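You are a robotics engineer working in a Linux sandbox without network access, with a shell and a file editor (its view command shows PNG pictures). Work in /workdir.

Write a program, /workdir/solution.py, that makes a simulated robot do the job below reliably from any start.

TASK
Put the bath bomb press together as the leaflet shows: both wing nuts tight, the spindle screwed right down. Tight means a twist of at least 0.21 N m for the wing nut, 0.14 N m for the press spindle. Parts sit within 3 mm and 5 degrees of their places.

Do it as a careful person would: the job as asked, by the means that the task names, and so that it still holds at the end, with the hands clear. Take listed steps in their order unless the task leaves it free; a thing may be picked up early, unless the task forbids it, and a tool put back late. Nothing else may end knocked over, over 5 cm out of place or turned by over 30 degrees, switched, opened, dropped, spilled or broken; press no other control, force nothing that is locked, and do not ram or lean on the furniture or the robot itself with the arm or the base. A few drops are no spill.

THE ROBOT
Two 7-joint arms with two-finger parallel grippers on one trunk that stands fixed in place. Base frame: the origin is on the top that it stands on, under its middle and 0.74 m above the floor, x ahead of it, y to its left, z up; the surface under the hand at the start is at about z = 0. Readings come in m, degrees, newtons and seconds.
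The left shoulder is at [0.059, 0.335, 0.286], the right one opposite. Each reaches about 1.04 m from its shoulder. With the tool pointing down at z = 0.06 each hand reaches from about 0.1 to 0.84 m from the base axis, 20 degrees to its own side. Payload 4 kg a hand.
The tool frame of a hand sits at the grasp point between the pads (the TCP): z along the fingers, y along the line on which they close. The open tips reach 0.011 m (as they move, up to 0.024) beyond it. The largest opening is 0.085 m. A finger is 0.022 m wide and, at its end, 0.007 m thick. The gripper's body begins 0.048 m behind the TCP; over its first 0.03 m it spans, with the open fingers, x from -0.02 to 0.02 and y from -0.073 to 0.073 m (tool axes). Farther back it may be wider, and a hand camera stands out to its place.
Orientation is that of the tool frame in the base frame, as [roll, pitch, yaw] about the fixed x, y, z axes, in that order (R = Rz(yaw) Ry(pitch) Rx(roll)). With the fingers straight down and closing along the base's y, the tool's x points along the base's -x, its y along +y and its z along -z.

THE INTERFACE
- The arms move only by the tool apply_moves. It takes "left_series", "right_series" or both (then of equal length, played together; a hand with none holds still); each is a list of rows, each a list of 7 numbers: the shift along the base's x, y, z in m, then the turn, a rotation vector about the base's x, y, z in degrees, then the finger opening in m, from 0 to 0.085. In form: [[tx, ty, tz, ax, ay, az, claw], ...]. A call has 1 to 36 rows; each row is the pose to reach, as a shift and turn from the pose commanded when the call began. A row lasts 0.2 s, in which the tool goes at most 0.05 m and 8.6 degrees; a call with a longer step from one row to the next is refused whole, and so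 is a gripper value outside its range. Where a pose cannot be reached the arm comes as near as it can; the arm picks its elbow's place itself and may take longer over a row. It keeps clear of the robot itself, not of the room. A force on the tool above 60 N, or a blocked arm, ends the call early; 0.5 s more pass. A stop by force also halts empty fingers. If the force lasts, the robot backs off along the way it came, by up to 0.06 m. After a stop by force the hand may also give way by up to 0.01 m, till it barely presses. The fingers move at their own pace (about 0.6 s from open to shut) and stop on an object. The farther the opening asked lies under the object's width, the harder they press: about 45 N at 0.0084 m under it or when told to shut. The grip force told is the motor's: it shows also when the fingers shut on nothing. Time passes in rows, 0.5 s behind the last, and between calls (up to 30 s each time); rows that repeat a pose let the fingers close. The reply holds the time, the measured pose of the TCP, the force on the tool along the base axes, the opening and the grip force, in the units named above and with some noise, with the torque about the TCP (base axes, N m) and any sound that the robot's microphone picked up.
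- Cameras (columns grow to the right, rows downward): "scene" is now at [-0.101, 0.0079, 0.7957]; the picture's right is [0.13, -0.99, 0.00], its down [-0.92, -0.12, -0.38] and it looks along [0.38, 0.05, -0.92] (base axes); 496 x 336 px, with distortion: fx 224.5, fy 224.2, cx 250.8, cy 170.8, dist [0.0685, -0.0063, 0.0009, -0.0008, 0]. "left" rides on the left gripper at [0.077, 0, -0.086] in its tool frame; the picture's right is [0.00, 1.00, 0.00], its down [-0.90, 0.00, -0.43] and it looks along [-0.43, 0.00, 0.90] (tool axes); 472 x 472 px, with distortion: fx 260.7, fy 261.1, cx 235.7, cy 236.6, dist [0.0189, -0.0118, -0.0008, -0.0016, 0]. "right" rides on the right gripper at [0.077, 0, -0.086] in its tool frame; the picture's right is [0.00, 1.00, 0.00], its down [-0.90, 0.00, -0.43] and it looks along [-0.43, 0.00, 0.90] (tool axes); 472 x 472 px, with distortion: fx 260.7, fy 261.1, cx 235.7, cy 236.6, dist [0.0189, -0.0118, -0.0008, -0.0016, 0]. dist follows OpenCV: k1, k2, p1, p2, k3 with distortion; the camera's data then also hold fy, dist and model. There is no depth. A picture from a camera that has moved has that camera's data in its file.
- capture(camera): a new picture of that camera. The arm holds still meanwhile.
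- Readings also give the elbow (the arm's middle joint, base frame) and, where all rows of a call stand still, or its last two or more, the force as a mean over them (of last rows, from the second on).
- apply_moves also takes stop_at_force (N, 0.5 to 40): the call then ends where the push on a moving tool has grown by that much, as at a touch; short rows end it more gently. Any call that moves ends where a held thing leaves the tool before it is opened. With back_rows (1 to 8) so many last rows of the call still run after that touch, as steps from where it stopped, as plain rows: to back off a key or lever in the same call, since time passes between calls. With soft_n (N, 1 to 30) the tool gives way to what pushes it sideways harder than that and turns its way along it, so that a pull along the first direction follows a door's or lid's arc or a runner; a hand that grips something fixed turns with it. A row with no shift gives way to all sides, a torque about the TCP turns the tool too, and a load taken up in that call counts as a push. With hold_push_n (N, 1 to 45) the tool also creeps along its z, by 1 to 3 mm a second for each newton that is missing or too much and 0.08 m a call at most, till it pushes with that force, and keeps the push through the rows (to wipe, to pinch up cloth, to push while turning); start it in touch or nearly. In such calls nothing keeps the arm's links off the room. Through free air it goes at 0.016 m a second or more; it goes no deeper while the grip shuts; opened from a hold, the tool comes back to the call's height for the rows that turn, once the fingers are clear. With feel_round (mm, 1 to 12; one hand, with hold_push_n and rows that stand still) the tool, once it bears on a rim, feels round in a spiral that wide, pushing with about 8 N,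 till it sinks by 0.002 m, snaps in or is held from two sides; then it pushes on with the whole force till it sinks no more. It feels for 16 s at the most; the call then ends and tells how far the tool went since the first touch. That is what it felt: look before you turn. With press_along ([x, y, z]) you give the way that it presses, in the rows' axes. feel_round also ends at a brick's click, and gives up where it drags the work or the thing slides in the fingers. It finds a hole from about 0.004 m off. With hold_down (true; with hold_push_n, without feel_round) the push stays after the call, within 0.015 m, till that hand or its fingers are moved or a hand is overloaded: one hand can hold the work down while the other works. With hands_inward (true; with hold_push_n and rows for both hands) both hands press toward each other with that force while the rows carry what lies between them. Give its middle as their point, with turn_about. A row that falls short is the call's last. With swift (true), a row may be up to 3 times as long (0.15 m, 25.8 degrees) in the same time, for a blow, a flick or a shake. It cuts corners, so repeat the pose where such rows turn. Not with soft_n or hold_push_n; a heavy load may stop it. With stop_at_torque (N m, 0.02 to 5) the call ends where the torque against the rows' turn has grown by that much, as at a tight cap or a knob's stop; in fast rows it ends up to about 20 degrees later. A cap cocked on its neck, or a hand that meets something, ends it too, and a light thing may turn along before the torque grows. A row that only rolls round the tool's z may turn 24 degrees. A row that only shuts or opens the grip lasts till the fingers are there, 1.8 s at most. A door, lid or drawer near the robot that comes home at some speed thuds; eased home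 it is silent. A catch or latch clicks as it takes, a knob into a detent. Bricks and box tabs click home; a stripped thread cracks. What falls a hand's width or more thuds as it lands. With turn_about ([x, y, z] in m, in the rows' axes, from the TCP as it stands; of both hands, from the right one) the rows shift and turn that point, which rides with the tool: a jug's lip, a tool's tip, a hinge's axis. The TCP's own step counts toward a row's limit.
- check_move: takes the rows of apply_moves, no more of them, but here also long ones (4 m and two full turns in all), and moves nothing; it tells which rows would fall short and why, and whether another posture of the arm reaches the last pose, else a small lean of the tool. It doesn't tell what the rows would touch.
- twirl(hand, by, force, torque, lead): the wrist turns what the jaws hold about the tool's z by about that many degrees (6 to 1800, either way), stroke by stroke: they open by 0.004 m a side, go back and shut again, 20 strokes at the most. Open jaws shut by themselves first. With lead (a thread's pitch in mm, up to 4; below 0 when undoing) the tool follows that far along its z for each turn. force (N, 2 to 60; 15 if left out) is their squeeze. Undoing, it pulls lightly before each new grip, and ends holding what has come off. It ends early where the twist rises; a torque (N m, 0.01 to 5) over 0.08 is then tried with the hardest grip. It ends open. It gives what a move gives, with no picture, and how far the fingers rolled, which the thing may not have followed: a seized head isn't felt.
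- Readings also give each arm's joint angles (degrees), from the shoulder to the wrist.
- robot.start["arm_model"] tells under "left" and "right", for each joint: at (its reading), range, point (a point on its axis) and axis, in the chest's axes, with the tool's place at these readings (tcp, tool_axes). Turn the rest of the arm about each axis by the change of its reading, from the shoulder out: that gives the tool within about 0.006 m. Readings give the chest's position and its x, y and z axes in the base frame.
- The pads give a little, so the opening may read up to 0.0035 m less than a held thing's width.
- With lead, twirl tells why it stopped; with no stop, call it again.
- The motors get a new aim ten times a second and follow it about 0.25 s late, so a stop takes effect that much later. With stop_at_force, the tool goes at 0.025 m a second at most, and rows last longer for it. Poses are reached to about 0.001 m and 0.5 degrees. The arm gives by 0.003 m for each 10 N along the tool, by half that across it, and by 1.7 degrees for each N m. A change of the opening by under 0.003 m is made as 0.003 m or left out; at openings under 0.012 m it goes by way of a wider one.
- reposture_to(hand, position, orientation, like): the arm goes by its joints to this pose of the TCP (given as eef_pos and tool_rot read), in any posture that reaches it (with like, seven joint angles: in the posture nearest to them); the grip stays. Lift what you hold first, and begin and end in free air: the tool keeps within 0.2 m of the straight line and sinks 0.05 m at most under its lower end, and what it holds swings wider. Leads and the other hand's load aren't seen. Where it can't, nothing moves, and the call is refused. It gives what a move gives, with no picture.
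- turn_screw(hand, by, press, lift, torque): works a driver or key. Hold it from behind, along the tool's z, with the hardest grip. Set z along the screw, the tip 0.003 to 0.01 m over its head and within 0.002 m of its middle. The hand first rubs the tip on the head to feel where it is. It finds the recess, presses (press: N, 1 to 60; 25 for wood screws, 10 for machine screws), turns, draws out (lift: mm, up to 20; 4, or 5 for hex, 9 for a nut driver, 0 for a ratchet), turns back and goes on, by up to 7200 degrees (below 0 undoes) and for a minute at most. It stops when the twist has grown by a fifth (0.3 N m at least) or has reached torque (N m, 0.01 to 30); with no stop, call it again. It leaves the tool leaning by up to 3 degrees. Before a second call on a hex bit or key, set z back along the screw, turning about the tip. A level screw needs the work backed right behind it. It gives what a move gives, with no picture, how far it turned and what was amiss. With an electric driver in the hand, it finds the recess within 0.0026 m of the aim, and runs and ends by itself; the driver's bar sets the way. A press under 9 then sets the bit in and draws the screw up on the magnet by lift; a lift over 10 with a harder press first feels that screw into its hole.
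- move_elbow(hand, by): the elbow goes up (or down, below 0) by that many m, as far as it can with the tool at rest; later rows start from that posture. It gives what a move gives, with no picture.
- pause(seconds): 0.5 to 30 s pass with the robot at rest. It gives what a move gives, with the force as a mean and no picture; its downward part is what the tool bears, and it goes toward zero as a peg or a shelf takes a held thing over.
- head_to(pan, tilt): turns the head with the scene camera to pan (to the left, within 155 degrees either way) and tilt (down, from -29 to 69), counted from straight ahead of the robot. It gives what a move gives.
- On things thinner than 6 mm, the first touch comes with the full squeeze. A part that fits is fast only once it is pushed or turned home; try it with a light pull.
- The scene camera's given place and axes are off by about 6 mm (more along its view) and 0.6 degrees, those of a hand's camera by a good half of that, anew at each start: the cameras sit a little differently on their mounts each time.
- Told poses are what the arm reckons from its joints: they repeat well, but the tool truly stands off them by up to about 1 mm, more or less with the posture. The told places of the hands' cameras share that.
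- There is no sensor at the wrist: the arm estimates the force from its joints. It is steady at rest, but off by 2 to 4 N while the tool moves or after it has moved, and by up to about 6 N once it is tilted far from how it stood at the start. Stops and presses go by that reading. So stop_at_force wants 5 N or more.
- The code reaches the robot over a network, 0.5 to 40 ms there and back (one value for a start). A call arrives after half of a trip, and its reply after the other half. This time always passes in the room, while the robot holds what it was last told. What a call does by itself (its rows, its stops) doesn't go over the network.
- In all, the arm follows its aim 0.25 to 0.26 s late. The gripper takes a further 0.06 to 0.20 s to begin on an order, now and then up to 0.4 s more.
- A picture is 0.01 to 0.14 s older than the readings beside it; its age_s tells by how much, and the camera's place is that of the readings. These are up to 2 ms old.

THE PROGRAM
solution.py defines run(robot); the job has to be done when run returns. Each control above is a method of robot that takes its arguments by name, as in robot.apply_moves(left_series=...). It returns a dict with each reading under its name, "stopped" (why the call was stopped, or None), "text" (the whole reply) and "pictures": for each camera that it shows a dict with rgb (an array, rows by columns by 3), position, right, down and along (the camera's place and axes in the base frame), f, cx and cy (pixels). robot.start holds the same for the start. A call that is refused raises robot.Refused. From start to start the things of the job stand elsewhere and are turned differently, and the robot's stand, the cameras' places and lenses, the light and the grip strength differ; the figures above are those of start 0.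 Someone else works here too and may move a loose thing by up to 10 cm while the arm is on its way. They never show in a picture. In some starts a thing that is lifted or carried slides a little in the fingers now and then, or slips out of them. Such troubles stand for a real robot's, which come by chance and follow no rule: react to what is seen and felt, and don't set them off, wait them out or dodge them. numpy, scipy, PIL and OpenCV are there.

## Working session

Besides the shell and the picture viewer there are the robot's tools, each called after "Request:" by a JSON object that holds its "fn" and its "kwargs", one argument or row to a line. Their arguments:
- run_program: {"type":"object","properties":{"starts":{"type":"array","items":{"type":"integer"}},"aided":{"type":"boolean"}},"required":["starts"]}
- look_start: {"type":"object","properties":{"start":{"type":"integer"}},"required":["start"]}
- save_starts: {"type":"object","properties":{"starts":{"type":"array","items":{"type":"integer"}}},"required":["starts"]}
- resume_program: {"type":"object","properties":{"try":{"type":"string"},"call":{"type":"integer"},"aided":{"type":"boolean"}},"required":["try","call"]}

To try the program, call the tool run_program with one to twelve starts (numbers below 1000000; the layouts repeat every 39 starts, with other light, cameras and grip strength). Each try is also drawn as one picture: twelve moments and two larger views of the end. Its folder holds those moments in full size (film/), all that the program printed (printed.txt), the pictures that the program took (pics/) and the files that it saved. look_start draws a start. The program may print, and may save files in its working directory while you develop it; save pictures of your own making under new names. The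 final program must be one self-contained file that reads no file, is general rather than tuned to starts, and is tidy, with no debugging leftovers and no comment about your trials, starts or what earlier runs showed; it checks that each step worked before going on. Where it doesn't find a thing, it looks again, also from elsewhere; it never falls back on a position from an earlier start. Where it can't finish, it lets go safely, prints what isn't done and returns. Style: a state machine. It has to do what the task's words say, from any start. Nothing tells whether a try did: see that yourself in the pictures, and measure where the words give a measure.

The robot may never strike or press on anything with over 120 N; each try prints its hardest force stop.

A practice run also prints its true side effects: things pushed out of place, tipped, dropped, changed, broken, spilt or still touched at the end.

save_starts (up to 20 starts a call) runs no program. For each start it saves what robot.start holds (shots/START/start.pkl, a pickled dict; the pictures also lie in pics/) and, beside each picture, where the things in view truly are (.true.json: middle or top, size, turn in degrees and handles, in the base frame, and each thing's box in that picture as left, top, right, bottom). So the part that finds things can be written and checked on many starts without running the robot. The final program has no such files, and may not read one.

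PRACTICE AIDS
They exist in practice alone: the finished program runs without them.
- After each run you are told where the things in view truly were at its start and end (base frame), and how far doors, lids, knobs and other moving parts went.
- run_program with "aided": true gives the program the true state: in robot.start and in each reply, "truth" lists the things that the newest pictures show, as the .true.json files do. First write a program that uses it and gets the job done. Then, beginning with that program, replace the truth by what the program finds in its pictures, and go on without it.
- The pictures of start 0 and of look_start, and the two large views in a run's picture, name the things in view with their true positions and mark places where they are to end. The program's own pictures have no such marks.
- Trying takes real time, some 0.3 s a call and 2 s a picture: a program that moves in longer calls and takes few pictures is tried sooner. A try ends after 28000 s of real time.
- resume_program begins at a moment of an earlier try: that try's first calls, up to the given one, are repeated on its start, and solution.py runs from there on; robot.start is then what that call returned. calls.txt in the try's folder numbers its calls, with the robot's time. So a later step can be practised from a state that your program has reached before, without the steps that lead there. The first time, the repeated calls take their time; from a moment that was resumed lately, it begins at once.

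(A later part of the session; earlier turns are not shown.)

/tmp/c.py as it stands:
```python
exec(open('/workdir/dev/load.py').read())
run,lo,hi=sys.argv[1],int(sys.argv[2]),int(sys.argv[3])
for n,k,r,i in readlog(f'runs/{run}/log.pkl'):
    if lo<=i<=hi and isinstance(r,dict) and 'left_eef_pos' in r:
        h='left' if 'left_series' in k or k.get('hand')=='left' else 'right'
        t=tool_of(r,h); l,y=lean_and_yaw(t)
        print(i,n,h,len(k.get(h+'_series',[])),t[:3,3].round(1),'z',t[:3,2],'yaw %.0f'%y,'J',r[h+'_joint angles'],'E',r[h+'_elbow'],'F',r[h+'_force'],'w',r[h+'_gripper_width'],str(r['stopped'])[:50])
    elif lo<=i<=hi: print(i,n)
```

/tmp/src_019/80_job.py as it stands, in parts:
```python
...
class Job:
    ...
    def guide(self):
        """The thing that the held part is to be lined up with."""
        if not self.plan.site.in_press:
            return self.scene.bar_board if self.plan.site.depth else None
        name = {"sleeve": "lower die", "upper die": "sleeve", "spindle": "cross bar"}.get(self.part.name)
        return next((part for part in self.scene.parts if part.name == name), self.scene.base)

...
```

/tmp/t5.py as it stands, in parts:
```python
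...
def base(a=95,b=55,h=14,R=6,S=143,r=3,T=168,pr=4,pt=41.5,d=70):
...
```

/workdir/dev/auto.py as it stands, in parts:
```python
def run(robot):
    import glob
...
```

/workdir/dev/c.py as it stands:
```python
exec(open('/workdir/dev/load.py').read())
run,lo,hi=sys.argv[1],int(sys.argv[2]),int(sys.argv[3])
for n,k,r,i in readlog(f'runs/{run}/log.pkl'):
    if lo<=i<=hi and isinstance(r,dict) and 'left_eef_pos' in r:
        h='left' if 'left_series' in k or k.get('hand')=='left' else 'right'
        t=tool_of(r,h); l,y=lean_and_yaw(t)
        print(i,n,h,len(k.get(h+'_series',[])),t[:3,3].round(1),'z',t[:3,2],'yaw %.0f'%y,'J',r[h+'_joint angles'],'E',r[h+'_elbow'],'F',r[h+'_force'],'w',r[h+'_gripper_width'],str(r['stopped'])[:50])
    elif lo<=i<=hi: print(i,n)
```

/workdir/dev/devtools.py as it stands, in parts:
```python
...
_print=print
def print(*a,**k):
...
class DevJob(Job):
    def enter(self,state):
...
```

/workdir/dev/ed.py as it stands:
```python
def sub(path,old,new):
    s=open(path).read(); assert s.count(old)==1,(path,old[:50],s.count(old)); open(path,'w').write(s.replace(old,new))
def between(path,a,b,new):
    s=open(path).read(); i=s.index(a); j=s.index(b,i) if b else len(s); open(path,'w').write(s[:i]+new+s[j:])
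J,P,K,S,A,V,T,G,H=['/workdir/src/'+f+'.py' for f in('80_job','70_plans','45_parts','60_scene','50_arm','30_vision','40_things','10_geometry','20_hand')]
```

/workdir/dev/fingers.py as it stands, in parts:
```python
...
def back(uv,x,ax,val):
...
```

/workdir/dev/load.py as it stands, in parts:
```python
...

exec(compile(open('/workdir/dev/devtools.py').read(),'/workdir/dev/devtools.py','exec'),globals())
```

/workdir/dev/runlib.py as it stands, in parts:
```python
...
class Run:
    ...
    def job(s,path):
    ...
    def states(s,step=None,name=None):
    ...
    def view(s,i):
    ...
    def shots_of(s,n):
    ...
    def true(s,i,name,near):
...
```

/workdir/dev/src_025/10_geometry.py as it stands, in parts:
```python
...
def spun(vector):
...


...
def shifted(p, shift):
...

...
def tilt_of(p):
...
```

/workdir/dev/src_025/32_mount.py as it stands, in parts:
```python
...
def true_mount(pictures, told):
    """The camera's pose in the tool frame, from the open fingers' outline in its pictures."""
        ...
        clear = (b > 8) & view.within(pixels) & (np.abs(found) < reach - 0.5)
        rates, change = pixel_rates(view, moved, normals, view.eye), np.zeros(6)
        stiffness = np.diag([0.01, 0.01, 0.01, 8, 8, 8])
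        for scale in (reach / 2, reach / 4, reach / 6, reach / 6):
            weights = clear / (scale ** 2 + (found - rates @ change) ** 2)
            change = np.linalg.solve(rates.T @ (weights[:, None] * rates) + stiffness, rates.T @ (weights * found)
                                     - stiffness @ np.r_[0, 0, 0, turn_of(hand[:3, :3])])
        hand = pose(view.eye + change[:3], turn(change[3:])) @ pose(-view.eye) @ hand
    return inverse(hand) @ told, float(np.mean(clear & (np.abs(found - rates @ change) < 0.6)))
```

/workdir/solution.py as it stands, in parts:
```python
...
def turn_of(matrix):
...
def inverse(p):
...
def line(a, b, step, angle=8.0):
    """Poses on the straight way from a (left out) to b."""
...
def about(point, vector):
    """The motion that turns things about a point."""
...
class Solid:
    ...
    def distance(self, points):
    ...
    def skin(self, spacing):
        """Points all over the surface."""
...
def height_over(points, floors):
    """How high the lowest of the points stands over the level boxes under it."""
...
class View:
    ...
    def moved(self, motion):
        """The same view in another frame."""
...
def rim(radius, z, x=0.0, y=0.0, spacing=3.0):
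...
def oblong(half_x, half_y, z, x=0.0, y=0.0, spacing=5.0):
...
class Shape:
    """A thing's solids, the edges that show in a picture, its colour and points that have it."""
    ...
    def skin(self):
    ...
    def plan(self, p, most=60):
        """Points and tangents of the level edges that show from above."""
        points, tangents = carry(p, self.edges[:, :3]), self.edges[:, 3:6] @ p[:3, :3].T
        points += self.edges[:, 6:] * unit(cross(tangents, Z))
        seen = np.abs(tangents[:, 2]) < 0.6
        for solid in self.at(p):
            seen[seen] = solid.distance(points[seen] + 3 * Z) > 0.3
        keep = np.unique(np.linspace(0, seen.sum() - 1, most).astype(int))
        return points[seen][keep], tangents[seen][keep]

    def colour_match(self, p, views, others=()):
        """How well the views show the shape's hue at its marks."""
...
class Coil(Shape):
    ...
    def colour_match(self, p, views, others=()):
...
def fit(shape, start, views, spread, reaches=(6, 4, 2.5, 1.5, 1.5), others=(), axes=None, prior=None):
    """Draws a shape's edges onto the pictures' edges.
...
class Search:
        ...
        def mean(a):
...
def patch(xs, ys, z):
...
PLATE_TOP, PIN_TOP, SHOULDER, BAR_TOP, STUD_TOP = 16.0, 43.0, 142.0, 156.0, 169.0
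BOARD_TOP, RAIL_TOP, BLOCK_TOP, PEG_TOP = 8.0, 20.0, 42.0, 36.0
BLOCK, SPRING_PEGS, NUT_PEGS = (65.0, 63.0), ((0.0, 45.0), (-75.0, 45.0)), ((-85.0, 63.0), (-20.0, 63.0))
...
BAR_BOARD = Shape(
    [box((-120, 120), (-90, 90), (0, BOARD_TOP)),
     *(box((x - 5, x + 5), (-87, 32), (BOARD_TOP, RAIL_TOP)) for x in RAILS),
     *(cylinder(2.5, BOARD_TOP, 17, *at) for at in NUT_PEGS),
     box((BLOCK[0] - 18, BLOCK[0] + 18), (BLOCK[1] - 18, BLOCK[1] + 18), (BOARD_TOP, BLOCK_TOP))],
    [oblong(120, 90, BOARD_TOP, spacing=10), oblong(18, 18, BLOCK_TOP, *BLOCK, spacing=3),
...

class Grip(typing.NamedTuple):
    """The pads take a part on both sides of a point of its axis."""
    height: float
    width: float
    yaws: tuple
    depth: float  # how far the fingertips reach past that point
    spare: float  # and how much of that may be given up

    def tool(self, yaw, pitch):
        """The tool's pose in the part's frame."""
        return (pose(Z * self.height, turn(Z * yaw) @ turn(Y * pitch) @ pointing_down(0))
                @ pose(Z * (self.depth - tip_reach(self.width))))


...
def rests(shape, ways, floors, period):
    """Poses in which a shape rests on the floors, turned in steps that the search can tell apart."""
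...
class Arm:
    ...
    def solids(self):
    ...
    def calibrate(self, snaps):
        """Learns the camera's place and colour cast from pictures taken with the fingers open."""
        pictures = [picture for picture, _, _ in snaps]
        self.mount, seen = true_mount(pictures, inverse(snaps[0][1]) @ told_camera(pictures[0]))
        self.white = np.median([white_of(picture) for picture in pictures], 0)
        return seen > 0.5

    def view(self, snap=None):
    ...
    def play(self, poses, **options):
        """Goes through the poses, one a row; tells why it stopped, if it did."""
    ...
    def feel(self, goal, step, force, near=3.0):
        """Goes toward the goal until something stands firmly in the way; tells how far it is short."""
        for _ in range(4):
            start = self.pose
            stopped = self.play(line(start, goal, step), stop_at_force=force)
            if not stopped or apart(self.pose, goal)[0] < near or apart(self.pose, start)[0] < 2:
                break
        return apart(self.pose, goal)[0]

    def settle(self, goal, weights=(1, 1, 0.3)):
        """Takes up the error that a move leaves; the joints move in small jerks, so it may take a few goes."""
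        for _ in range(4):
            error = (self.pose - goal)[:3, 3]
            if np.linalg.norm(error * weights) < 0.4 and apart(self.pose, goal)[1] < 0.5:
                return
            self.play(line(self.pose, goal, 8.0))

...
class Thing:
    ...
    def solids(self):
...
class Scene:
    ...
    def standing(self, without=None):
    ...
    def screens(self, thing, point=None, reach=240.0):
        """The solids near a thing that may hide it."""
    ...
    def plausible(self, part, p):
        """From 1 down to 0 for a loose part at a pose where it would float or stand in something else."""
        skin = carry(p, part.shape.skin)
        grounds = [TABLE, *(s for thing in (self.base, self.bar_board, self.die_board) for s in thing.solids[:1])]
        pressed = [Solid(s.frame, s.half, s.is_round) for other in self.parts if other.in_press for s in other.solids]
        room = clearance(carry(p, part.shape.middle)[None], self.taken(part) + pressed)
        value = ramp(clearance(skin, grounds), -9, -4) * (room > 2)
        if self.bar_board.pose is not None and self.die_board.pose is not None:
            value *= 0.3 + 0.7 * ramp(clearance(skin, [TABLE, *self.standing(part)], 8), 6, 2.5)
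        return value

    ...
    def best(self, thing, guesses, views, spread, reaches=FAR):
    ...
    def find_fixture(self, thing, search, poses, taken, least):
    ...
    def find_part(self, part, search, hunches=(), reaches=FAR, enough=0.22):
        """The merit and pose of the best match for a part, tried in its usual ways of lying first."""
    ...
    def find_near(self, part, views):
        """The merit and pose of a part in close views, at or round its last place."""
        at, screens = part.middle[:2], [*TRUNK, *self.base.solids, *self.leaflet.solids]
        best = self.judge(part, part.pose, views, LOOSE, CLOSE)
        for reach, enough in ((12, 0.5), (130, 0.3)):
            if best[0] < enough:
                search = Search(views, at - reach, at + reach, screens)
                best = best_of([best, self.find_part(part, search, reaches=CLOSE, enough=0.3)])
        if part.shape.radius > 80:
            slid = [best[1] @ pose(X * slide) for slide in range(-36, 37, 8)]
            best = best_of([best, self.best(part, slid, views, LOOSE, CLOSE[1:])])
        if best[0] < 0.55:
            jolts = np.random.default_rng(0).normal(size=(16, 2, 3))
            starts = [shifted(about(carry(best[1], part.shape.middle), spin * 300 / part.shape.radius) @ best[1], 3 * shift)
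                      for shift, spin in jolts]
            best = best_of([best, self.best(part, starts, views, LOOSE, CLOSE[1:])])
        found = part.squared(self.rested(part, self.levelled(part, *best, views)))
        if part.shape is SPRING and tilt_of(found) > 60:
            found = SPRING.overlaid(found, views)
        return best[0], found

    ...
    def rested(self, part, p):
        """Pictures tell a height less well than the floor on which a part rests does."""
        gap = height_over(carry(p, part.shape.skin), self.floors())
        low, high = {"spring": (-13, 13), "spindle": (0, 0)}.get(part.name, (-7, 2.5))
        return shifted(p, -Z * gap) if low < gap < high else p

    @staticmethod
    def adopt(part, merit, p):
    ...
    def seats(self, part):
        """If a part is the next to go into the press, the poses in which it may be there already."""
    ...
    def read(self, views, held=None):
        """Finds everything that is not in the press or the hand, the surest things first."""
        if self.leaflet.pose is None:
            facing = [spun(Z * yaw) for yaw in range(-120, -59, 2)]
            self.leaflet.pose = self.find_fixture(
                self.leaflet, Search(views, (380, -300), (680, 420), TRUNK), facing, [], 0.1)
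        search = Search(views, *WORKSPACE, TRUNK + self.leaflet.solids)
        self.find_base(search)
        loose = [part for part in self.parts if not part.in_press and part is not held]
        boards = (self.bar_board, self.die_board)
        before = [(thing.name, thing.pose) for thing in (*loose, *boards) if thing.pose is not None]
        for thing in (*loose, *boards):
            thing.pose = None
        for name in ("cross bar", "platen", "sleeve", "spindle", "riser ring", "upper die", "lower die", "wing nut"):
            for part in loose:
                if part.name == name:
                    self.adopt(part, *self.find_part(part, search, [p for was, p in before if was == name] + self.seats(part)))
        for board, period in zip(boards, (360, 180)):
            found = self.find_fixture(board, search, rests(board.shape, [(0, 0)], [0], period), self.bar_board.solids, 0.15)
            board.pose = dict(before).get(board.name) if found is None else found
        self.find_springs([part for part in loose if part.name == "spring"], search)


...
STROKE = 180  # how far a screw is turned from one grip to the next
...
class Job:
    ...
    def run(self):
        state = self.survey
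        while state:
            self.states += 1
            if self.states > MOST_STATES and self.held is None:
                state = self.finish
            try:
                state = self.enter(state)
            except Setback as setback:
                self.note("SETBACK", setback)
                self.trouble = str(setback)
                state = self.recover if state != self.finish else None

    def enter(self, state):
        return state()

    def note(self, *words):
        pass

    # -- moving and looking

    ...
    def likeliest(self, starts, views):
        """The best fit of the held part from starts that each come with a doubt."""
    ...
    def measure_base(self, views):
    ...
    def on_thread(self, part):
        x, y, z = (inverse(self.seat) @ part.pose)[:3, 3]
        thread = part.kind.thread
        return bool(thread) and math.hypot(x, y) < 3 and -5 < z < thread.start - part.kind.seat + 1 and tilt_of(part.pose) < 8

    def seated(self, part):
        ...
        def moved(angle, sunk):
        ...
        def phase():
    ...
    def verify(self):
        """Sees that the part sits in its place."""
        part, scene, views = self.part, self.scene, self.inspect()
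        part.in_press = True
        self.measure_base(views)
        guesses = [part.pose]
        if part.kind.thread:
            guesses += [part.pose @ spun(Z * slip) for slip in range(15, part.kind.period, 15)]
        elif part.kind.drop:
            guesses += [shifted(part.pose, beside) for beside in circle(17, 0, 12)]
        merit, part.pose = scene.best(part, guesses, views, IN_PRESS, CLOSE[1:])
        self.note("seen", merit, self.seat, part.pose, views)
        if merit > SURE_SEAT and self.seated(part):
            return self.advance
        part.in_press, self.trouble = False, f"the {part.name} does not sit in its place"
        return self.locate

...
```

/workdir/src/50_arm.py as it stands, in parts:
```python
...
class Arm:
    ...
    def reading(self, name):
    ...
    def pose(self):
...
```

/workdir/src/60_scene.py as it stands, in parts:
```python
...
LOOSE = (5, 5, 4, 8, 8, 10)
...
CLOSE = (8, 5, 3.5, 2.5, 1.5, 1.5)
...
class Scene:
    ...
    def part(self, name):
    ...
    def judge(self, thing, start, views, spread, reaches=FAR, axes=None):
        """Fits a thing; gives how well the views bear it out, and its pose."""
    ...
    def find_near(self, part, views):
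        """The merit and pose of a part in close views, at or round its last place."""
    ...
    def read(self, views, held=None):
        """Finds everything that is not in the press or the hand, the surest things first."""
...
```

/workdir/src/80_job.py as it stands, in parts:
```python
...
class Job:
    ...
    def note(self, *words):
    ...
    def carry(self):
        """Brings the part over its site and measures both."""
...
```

```bash
cd /workdir; cat dev/runlib.py; cat dev/tfall.py | head -40; awk '/^\[/{n=substr($1,2)+0} n>=100&&n<=260' runs/027_start50/dev.txt | cut -c1-160 | grep -n -B6 -A3 SETBACK
```

```text
# dev: views of a finished run, by call number, with the job's checkpoints
exec(open('/workdir/dev/load.py').read())
class Run:
    def __init__(s,name):
        s.d=f'/workdir/runs/{name}'; s.S={x['i']:x for x in shots(s.d+'/log.pkl')}
        s.cps=sorted(glob.glob(s.d+'/cp/*.pkl')); s.last=s.job(s.cps[-1])
    def job(s,path):
        name,st=load_checkpoint(path if '/' in path else s.d+'/cp/'+path); job=Job.__new__(Job); job.__dict__.update(st); return job
    def states(s,step=None,name=None):
        for p in s.cps:
            n,st,nm=os.path.basename(p)[:-4].split('_')[:3]
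            if (step is None or int(st) in np.atleast_1d(step)) and name in (None,nm): yield int(n),int(st),nm,p
    def view(s,i):
        x=s.S[i]; return s.last.rig.arms[x['side']=='right'].view((x['pic'],x['tool'],x['width']))
    def shots_of(s,n):
        nxt=min([m for m,_,_,_ in s.states() if m>n],default=9999); return [i for i in s.S if n<i<=nxt]
    def true(s,i,name,near):
        T=find(s.S[i]['truth'],NAMES[name]); 
        return min(T,key=lambda t:np.linalg.norm(1000*np.array(t['centre'])-near)) if T else None
# offline: plan recovery of dropped parts. tfall.py N seed [part]
__name__='x'; exec(open('/workdir/dev/tplan.py').read())
WAYS={'riser ring':[(0,0)],'lower die':[(0,0),(90,0),(180,0)],'sleeve':[(0,0),(90,0)],'upper die':[(0,0),(90,0),(130,0)],'spring':[(90,0)],'platen':[(0,0)],'cross bar':[(0,0),(180,0),(90,0)],'wing nut':[(90,0),(0,0)],'spindle':[(76,0),(180,0)]}
WAYS={k:[w for w in v if w[0] or not os.environ.get('F')] for k,v in WAYS.items()}
N,seed=int(sys.argv[1]),int(sys.argv[2]); only=sys.argv[3:]
def dropped(k,step,way,rng):
    job=true_job(k); sc=job.scene
    if any(t.pose is None for t in (sc.base,sc.bar_board,sc.die_board,*sc.parts)): return None
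    d=plan_drag(job.rig.arms,sc)
    if d: sc.base.pose=shifted(sc.base.pose,(d[2]-d[1])[:3,3])
    job.room_made=True
    for job.step in range(step): job.choose(); job.part.pose=job.seat; job.part.in_press=True
    job.step=step; job.choose(); part=job.part; a=part.middle; part.pose=None
    for _ in range(200):
        at=a+rng.uniform(0,.7)*(sc.base.pose[:3,3]-a)+rng.normal(size=3)*50; lie=spun(Z*rng.uniform(0,360))@spun(X*way[0])@spun(Z*way[1])
        p=set_on(part.shape,pose((*at[:2],0)),lie); skin=carry(p,part.shape.skin)
        for z in (0,8,16):
            if clearance(skin+Z*(z+1.2),sc.solids())>.3 and height_over(carry(p,part.shape.middle)[None]*[1,1,0]+Z*z,sc.floors())<1:
                part.pose=part.squared(shifted(p,Z*z)); return job
for name,ways in WAYS.items():
  if only and name not in only: continue
  for way in ways:
    rng=np.random.default_rng(seed); ok=n=0; t0=time.time(); bad=[]; lifts=[]
    while n<N:
        k=int(rng.integers(39)); step=[s for s,_ in STEPS].index(name); job=dropped(k,step,way,rng)
        if job is None: continue
        n+=1; at=job.part.middle.round(); o=play(job,[step]); w=o.split()
        good='NONE' not in o and (len([x for x in w if ':' in x])<5)
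        ok+=good; lifts.append(len([x for x in w if ':' in x]))
        if not good: bad.append(f'[{k} {at.astype(int)} {o[:110]}]')
    _print(name,way,f'{ok}/{n}',lifts,f'{time.time()-t0:.0f}s',*bad[:2],flush=True)
26-[135 t=208 cpu=44] 2 verify sleeve
27-    base 0.65 moved [-0.16  0.78  0.11] turned [-0.2  -0.08  0.21]
28-    seen 0.61 moved [-0.09 -0.56  0.63] turned [  0.07   0.08 120.01] | vs truth [-0.14  1.71  0.81] tilt 0.1/0
29-[141 t=212 cpu=45] 2 advance sleeve
30-[141 t=212 cpu=45] 3 choose sleeve
31-[141 t=212 cpu=45] 3 locate upper die
32:    SETBACK the right arm did not arrive
33-[141 t=212 cpu=48] 3 recover upper die
34-[142 t=216 cpu=48] 3 survey upper die
35-    [('leafle', (564, 137, 130, 0)), ('base', (201, 91, 85, 0)), ('bar bo', (288, -119, 21, 0)), ('die bo', (297, 362, 18, 0)), ('riser ', (201, 91, 23, 0)), ('
```

```bash
cd /workdir; cat > /tmp/t1.py <<'E'
exec(open('/workdir/dev/runlib.py').read())
R=Run('027_start51')
for n in (507,556,597):
    p=[p for m,st,nm,p in R.states(9,'locate') if m==n][0]; job=R.job(p); part=job.part
    ids=R.shots_of(n); views=[R.view(i) for i in ids]; T=R.true(ids[-1],'wing nut',part.middle); c=1000*np.array(T['centre'])
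    m,f=job.scene.find_near(part,views); _print(n,round(m,2),(carry(f,part.shape.middle)-c).round(1),round(tilt_of(f)),T['tilt'],c)
    t=time.process_time()
    at=carry(f,part.shape.middle)
    for roll in (30,60,90,120,150):
        q=f@spun(Z*roll); q=shifted(q,-Z*carry(q,part.shape.skin)[:,2].min())
        m2,f2=job.scene.judge(part,q,views,LOOSE,CLOSE); _print('    ',roll,round(m2,2),(carry(f2,part.shape.middle)-c).round(1),round(tilt_of(f2)))
    _print(time.process_time()-t)
R=Run('027_start50')
p=[p for m,st,nm,p in R.states(3,'locate') if m==141][0]; job=R.job(p); part=job.part; arm=job.rig.arms[1]
_print(arm.pose.round(2),arm.reading('joint angles'),job.rig.arms[0].pose[:3,3],part.middle, job.arm.side)
E
python3 /tmp/t1.py; python3 dev/c.py 027_start50 137 146
```

```text
507 0.36 [ -3.2  -2.9 -11.2] 112 100 [203.  25.  13.]
     30 0.21 [ 1.5 -2.5  1.6] 106
     60 0.21 [ 0.5 -1.6  3. ] 113
     90 0.2 [ 0.1 -2.   5.3] 114
     120 0.36 [ 0.9 -2.2  3.9] 111
     150 0.29 [-0.5 -1.  -0.2] 102
0.46166732300000035
556 0.37 [-2.  -2.9 -9.3] 105 100 [203.  25.  13.]
     30 0.22 [-0.9 -2.2 -3.8] 106
     60 0.25 [ 0.6 -0.7  0.3] 105
     90 0.21 [ 0.3 -3.9  6.7] 95
     120 0.33 [ 1.  -1.9  3. ] 106
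     150 0.51 [-0.6  0.6 -0.5] 101
0.39169560699999995
597 0.42 [-2.7 -3.7 -9.2] 112 100 [203.  25.  13.]
     30 0.21 [ 0.4 -3.2 -0.3] 107
     60 0.23 [ 1.4 -3.1  3.4] 106
     90 0.19 [-0.5 -2.8  3. ] 106
     120 0.34 [ 1.1 -3.1  5.1] 110
     150 0.26 [-0.3 -2.5  0.6] 105
0.4524987249999999
[[  0.5    0.86  -0.   198.8 ]
 [  0.86  -0.5   -0.    92.  ]
 [ -0.    -0.    -1.   146.  ]
 [  0.     0.     0.     1.  ]] [ 77.7  28.6   8.8 101.   -5.4  50.9  -6.9] [300.  539.8 329.9] [190.98 354.66  29.26] right
137 apply_moves right 1 [199.9  90.7 145.9] z [ 0. -0. -1.] yaw 150 J [62.9, 29.5, -12.4, 100.5, 8.0, 51.1, 71.5] E [0.1591, -0.1491, 0.6527] F [-1.2, -0.1, -1.0] w 0.066 None
138 capture
139 check_move
140 apply_moves right 13 [198.8  92.  146. ] z [-0. -0. -1.] yaw 60 J [77.7, 28.6, 8.8, 101.0, -5.4, 50.9, -6.9] E [0.1078, -0.133, 0.6551] F [0.1, 0.1, -0.1] w 0.066 None
141 capture
142 apply_moves right 4 [199.6  91.2 176.3] z [-0.  0. -1.] yaw 60 J [77.7, 26.0, 8.8, 98.7, -4.6, 55.6, -7.4] E [0.105, -0.1502, 0.6638] F [0.0, 0.4, -1.9] w 0.066 None
143 apply_moves left 1 [300.  539.8 329.9] z [ 0. -0. -1.] yaw 50 J [-26.4, 1.1, 15.5, 101.3, -0.4, 77.6, -8.0] E [0.0661, 0.339, 0.7058] F [-1.4, -0.4, -3.0] w 0.0688 None
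144 check_move
145 apply_moves left 1 [300.  539.8 329.9] z [ 0. -0. -1.] yaw 50 J [-26.4, 1.1, 15.5, 101.3, -0.4, 77.6, -8.0] E [0.0661, 0.339, 0.7058] F [-1.5, -0.3, -3.0] w 0.0853 None
146 apply_moves right 4 [199.7  91.4 330.3] z [ 0.  0. -1.] yaw 60 J [78.8, 18.3, 10.4, 80.2, -3.3, 81.8, -8.6] E [0.0909, -0.2011, 0.685] F [-1.6, -0.2, -2.0] w 0.066 None
```

```bash
cd /workdir; awk 'length>120{print FILENAME":"FNR": "$0}' src/*.py | cut -c5-; python3 - <<'E'
import ast,glob,re,collections
src='\n'.join(open(f).read() for f in sorted(glob.glob('/workdir/src/*.py')))
src='\n'.join(l for l in src.split('\n') if 'self.note(' not in l)
words=collections.Counter(re.findall(r'\w+',src))
print([w for w,n in words.items() if n==1 and re.search(r'(def |class |^|, |self\.)'+w+r'\b *(\(|=|,|:)',src,re.M) and not w.isdigit()][:200])
t=ast.parse(src)
for f in ast.walk(t):
    if isinstance(f,ast.FunctionDef):
        st={n.id for n in ast.walk(f) if isinstance(n,ast.Name) and isinstance(n.ctx,ast.Store)}|{a.arg for a in f.args.args}
        ld={n.id for n in ast.walk(f) if isinstance(n,ast.Name) and isinstance(n.ctx,ast.Load)}
        u=st-ld-{'_','self'}
        if u: print(f.name,u)
E
grep -n "prior\|weights=(\|near=3\|most=60\|reach=240\|calibrate\|true_mount" src/*.py | cut -c1-150; which pyflakes flake8 pylint ruff
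```

```text
40_things.py:39: BLOCK_FACE = Shape(BAR_BOARD.solids[-1:], [oblong(18, 18, BLOCK_TOP, *BLOCK, spacing=2), rim(6.8, BLOCK_TOP, *BLOCK, 1.2)],
45_parts.py:75:         yaws = np.arange(0, 360, 45 if 0 < tilt < 45 else min(step, 10)) if tilt % 180 else np.arange(0, period or 1, step)
60_scene.py:136:         upper = [PLATE_TOP, *([kind.seat, kind.thread.start] if kind.thread and self.part("cross bar").in_press else [])]
60_scene.py:137:         for ways, floors in ((kind.usual, kind.floors), (kind.fallen, (0.0, BOARD_TOP)), (kind.usual + kind.fallen, upper)):
60_scene.py:158:             starts = [shifted(about(carry(best[1], part.shape.middle), spin * 300 / part.shape.radius) @ best[1], 3 * shift)
60_scene.py:202:         ways = itertools.product((kind.seat + 1, kind.thread.start - 1), range(0, kind.period, 20)) if kind.thread else [(kind.seat, 0)]
60_scene.py:221:                     self.adopt(part, *self.find_part(part, search, [p for was, p in before if was == name] + self.seats(part)))
60_scene.py:223:             found = self.find_fixture(board, search, rests(board.shape, [(0, 0)], [0], period), self.bar_board.solids, 0.15)
80_job.py:108:             found = self.likeliest([(0.0, found.pose)] + [(0.25, shifted(found.pose, X * aside)) for aside in range(-32, 33, 4)], views)
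80_job.py:137:             found = fit(guide.shape, guide.pose, views, (1, 1, 0.5, 0.3, 0.3, 0.3), (2.5, 1.5, 1.5), scene.screens(guide))
80_job.py:155:         return bool(thread) and math.hypot(x, y) < 3 and -5 < z < thread.start - part.kind.seat + 1 and tilt_of(part.pose) < 8
80_job.py:330:         if found.support < 0.45 and found.support * part.shape.colour_match(found.pose, views, screens) < 0.35 * self.merit:
80_job.py:467:                 arm.play(back + line(back[-1], moved(phase() - STROKE, lead * turned) @ place @ inverse(self.gripped), 5))
['borderMode', 'indexing', 'mode', 'repeat', 'summed', 'note', 'hold_push_n', 'feel_round', 'press_along', 'stop_at_torque']
src/30_vision.py:180:    def plan(self, p, most=60):
src/30_vision.py:272:def fit(shape, start, views, spread, reaches=(6, 4, 2.5, 1.5, 1.5), others=(), axes=None, prior=None):
src/30_vision.py:275:    spread tells how far the pose may stray from the prior: three shifts and three turns,
src/30_vision.py:278:    prior = start if prior is None else prior
src/30_vision.py:295:        strayed = np.r_[p[:3, 3] - prior[:3, 3], turn_of(p[:3, :3] @ prior[:3, :3].T)]
src/32_mount.py:13:def true_mount(pictures, told):
src/50_arm.py:64:    def calibrate(self, snaps):
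src/50_arm.py:67:        self.mount, seen = true_mount(pictures, inverse(snaps[0][1]) @ told_camera(pictures[0]))
src/50_arm.py:90:    def feel(self, goal, step, force, near=3.0):
src/50_arm.py:99:    def settle(self, goal, weights=(1, 1, 0.3)):
src/60_scene.py:82:    def screens(self, thing, point=None, reach=240.0):
src/80_job.py:229:                    arm.calibrate(snaps)which: no pyflakes in (/usr/local/sbin:/usr/local/bin:/usr/sbin:/usr/bin:/sbin:/bin)
which: no flake8 in (/usr/local/sbin:/usr/local/bin:/usr/sbin:/usr/bin:/sbin:/bin)
which: no pylint in (/usr/local/sbin:/usr/local/bin:/usr/sbin:/usr/bin:/sbin:/bin)
which: no ruff in (/usr/local/sbin:/usr/local/bin:/usr/sbin:/usr/bin:/sbin:/bin)
```

```bash
cd /workdir; cp -r src dev/src_027; python3 - <<'E'
exec(open('/workdir/dev/ed.py').read())
M='/workdir/src/32_mount.py'
sub(T,'''BLOCK_FACE = Shape(BAR_BOARD.solids[-1:], [oblong(18, 18, BLOCK_TOP, *BLOCK, spacing=2), rim(6.8, BLOCK_TOP, *BLOCK, 1.2)],
                   "wood", patch((BLOCK[0] - 12, BLOCK[0] + 12), (BLOCK[1] - 12, BLOCK[1] + 12), BLOCK_TOP))''',
'''BLOCK_FACE = Shape(
    BAR_BOARD.solids[-1:],
    [oblong(18, 18, BLOCK_TOP, *BLOCK, spacing=2), rim(6.8, BLOCK_TOP, *BLOCK, spacing=1.2)],
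    "wood", patch((BLOCK[0] - 12, BLOCK[0] + 12), (BLOCK[1] - 12, BLOCK[1] + 12), BLOCK_TOP))''')
sub(K,'''        yaws = np.arange(0, 360, 45 if 0 < tilt < 45 else min(step, 10)) if tilt % 180 else np.arange(0, period or 1, step)
''','''        if tilt % 180:
            yaws = np.arange(0, 360, 45 if tilt < 45 else min(step, 10))
        else:
            yaws = np.arange(0, period or 1, step)
''')
sub(K,'class Grip(typing.NamedTuple):','# ---------------------------------------------------------------- the parts and their places in the press\n\nclass Grip(typing.NamedTuple):')
sub(S,'''        upper = [PLATE_TOP, *([kind.seat, kind.thread.start] if kind.thread and self.part("cross bar").in_press else [])]
        for ways, floors in ((kind.usual, kind.floors), (kind.fallen, (0.0, BOARD_TOP)), (kind.usual + kind.fallen, upper)):
''','''        on_bar = [kind.seat, kind.thread.start] if kind.thread and self.part("cross bar").in_press else []
        for ways, floors in ((kind.usual, kind.floors), (kind.fallen, (0.0, BOARD_TOP)),
                             (kind.usual + kind.fallen, (PLATE_TOP, *on_bar))):
''')
sub(S,'''            jolts = np.random.default_rng(0).normal(size=(16, 2, 3))
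            starts = [shifted(about(carry(best[1], part.shape.middle), spin * 300 / part.shape.radius) @ best[1], 3 * shift)
                      for shift, spin in jolts]
''','''            jolts, middle = np.random.default_rng(0).normal(size=(16, 2, 3)), carry(best[1], part.shape.middle)
            starts = [shifted(about(middle, spin * 300 / part.shape.radius) @ best[1], 3 * shift)
                      for shift, spin in jolts]
''')
sub(S,'''        ways = itertools.product((kind.seat + 1, kind.thread.start - 1), range(0, kind.period, 20)) if kind.thread else [(kind.seat, 0)]
''','''        ways = [(kind.seat, 0)]
        if kind.thread:
            ways = itertools.product((kind.seat + 1, kind.thread.start - 1), range(0, kind.period, 20))
''')
sub(S,'''            for part in loose:
                if part.name == name:
                    self.adopt(part, *self.find_part(part, search, [p for was, p in before if was == name] + self.seats(part)))
''','''            last_seen = [p for was, p in before if was == name]
            for part in loose:
                if part.name == name:
                    self.adopt(part, *self.find_part(part, search, last_seen + self.seats(part)))
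''')
sub(S,'''            found = self.find_fixture(board, search, rests(board.shape, [(0, 0)], [0], period), self.bar_board.solids, 0.15)
''','''            poses = rests(board.shape, [(0, 0)], [0], period)
            found = self.find_fixture(board, search, poses, self.bar_board.solids, 0.15)
''')
sub(S,'''        gap = height_over(carry(p, part.shape.skin), self.floors())
        low, high = {"spring": (-13, 13), "spindle": (0, 0)}.get(part.name, (-7, 2.5))
        return shifted(p, -Z * gap) if low < gap < high else p
''','''        skin = carry(p, part.shape.skin)
        gap = height_over(skin, self.floors())
        low, high = {"spring": (-13, 13), "spindle": (0, 0)}.get(part.name, (-7, 2.5))
        return shifted(p, -Z * (gap if low < gap < high else min(0.0, skin[:, 2].min())))
''')
sub(S,'''    def screens(self, thing, point=None, reach=240.0):
        """The solids near a thing that may hide it."""
        return [s for s in self.standing(thing) if s.distance(thing.middle if point is None else point) < reach]
''','''    def screens(self, thing, point=None):
        """The solids near a thing that may hide it."""
        return [s for s in self.standing(thing) if s.distance(thing.middle if point is None else point) < 240]
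''')
sub(J,'''            found = self.likeliest([(0.0, found.pose)] + [(0.25, shifted(found.pose, X * aside)) for aside in range(-32, 33, 4)], views)
''','''            slid = [(0.25, shifted(found.pose, X * aside)) for aside in range(-32, 33, 4)]
            found = self.likeliest([(0.0, found.pose), *slid], views)
''')
sub(J,'''            found = fit(guide.shape, guide.pose, views, (1, 1, 0.5, 0.3, 0.3, 0.3), (2.5, 1.5, 1.5), scene.screens(guide))
''','''            found = fit(guide.shape, guide.pose, views, (1, 1, 0.5, 0.3, 0.3, 0.3), (2.5, 1.5, 1.5),
                        scene.screens(guide))
''')
sub(J,'''        thread = part.kind.thread
        return bool(thread) and math.hypot(x, y) < 3 and -5 < z < thread.start - part.kind.seat + 1 and tilt_of(part.pose) < 8
''','''        kind, in_line = part.kind, math.hypot(x, y) < 3 and tilt_of(part.pose) < 8
        return bool(kind.thread) and in_line and -5 < z < kind.thread.start - kind.seat + 1
''')
sub(J,'''        if found.support < 0.45 and found.support * part.shape.colour_match(found.pose, views, screens) < 0.35 * self.merit:
''','''        merit = found.support * part.shape.colour_match(found.pose, views, screens)
        if found.support < 0.45 and merit < 0.35 * self.merit:
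''')
sub(J,'''                arm.play(back + line(back[-1], moved(phase() - STROKE, lead * turned) @ place @ inverse(self.gripped), 5))
''','''                regrip = moved(phase() - STROKE, lead * turned) @ place @ inverse(self.gripped)
                arm.play(back + line(back[-1], regrip, 5))
''')
sub(J,'''        part.in_press = True
        self.measure_base(views)
        guesses = [part.pose]
''','''        on_base = inverse(scene.base.pose) @ part.pose
        self.measure_base(views)
        part.pose, part.in_press = scene.base.pose @ on_base, True
        guesses = [part.pose]
''')
sub(V,'''others=(), axes=None, prior=None):''','''others=(), axes=None):''')
sub(V,'stray from the prior: three','stray from the start: three')
sub(V,'    prior = start if prior is None else prior\n','')
sub(V,'p[:3, 3] - prior[:3, 3], turn_of(p[:3, :3] @ prior[:3, :3].T)','p[:3, 3] - start[:3, 3], turn_of(p[:3, :3] @ start[:3, :3].T)')
sub(V,'def plan(self, p, most=60):','def plan(self, p):'); sub(V,'seen.sum() - 1, most)','seen.sum() - 1, 60)')
sub(A,'''        self.mount, seen = true_mount(''','''        self.mount = true_mount(''')
sub(A,'        return seen > 0.5\n','')
sub(M,''' @ told, float(np.mean(clear & (np.abs(found - rates @ change) < 0.6)))''',' @ told')
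sub(A,'def feel(self, goal, step, force, near=3.0):','def feel(self, goal, step, force):'); sub(A,'[0] < near or','[0] < 3 or')
sub(A,'def settle(self, goal, weights=(1, 1, 0.3)):','def settle(self, goal):'); sub(A,'error * weights','error * [1, 1, 0.3]')
sub(J,'''            except Setback as setback:
''','''            except (Setback, ValueError) as setback:  # a fit or plan that breaks down is a setback too
''')
E
cat > dev/build.py <<'E'
import sys,glob,re
parts=[open(f).read() for f in sorted(glob.glob('/workdir/src/*.py'))]
src='\n\n'.join(parts)
if len(sys.argv)>1:
    src+='\n\n'+open('/workdir/dev/devtools.py').read()
    for f in sys.argv[1:]:
        src+='\n\n'+(open(f).read() if f.endswith('.py') else f)
else:
    hooks='''    def enter(self, state):
        return state()

    def note(self, *words):
        pass

'''
    assert hooks in src
    src=src.replace(hooks,'').replace('state = self.enter(state)','state = state()')
    src='\n'.join(l for l in src.split('\n') if not l.strip().startswith('self.note('))
    assert 'note(' not in src and 'enter(' not in src
compile(src,'solution.py','exec')
open('/workdir/solution.py','w').write(src)
E
python3 dev/build.py && wc solution.py && awk 'length>120' solution.py; grep -n "prior" dev/*.py | head -3; python3 -c "
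import solution"; cat dev/load.py | head -20
```

```text
  2373  14294 115355 solution.py
dev/h1.py:13:            prior=about(pads,-Y*swing)@shifted(ref.pose,-down*slide)
dev/h1.py:14:            F=[fit(sh,prior,v,STEADY,(4,3,2,1.5,1.5))]+[fit(sh,shifted(about(pads,Y*sw)@prior,down*sl),v,STEADY,(3,2,1.5)) for sw in (0,3,-3,6,-6,10,-10,15,-15) for sl in (0,3,6,9,12) if sl or sw]
dev/h1.py:18:                dep=inverse(prior)@f.pose
import glob,sys,pickle,time
sys.path.insert(0,'/workdir/dev')
from montage import montage
for _f in sorted(glob.glob('/workdir/src/*.py')): exec(compile(open(_f).read(),_f,'exec'),globals())
np.set_printoptions(precision=2,suppress=True,linewidth=200)
import fingers as FG
from scipy.optimize import least_squares
A_=np.arcsin(0.43)
MOUNT0=pose([77,0,-86.5],np.array([[0,1,0],[-np.cos(A_),0,-np.sin(A_)],[-np.sin(A_),0,np.cos(A_)]]).T)
def tool_of(r,h): return pose(1000*np.array(r[h+'_eef_pos']),Rotation.from_euler('xyz',r[h+'_tool_rot'],degrees=True).as_matrix())
def readlog(path):
    f=open(path,'rb'); L=[]
    try:
        while True: L.append(pickle.load(f))
    except (EOFError,pickle.UnpicklingError): pass
    return [(*e,i) for i,e in enumerate(L[0])] if isinstance(L[0],list) else L
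def shots(path):
    out=[]
    for n,k,r,i in readlog(path):
        if isinstance(r,dict) and 'left_eef_pos' in r: last=r
```

```bash
cd /workdir; python3 dev/build.py dev/auto.py; timeout 300 python3 dev/tplan.py 17 2>&1 | tail -3 | cut -c1-400
```

```text
17:  rise:r10/w58/8>8tab lowe:l12/w48/8>8 wing:r5/w9/15>3tab H(sl14/40 gap99/6 c-17 z0) wing:r6/w9/0>3tab H(sl14/40 gap99/6 c-17 z0) spin:r32/w21/0>0tab spin:l26/w48/38>52bar 7s
```

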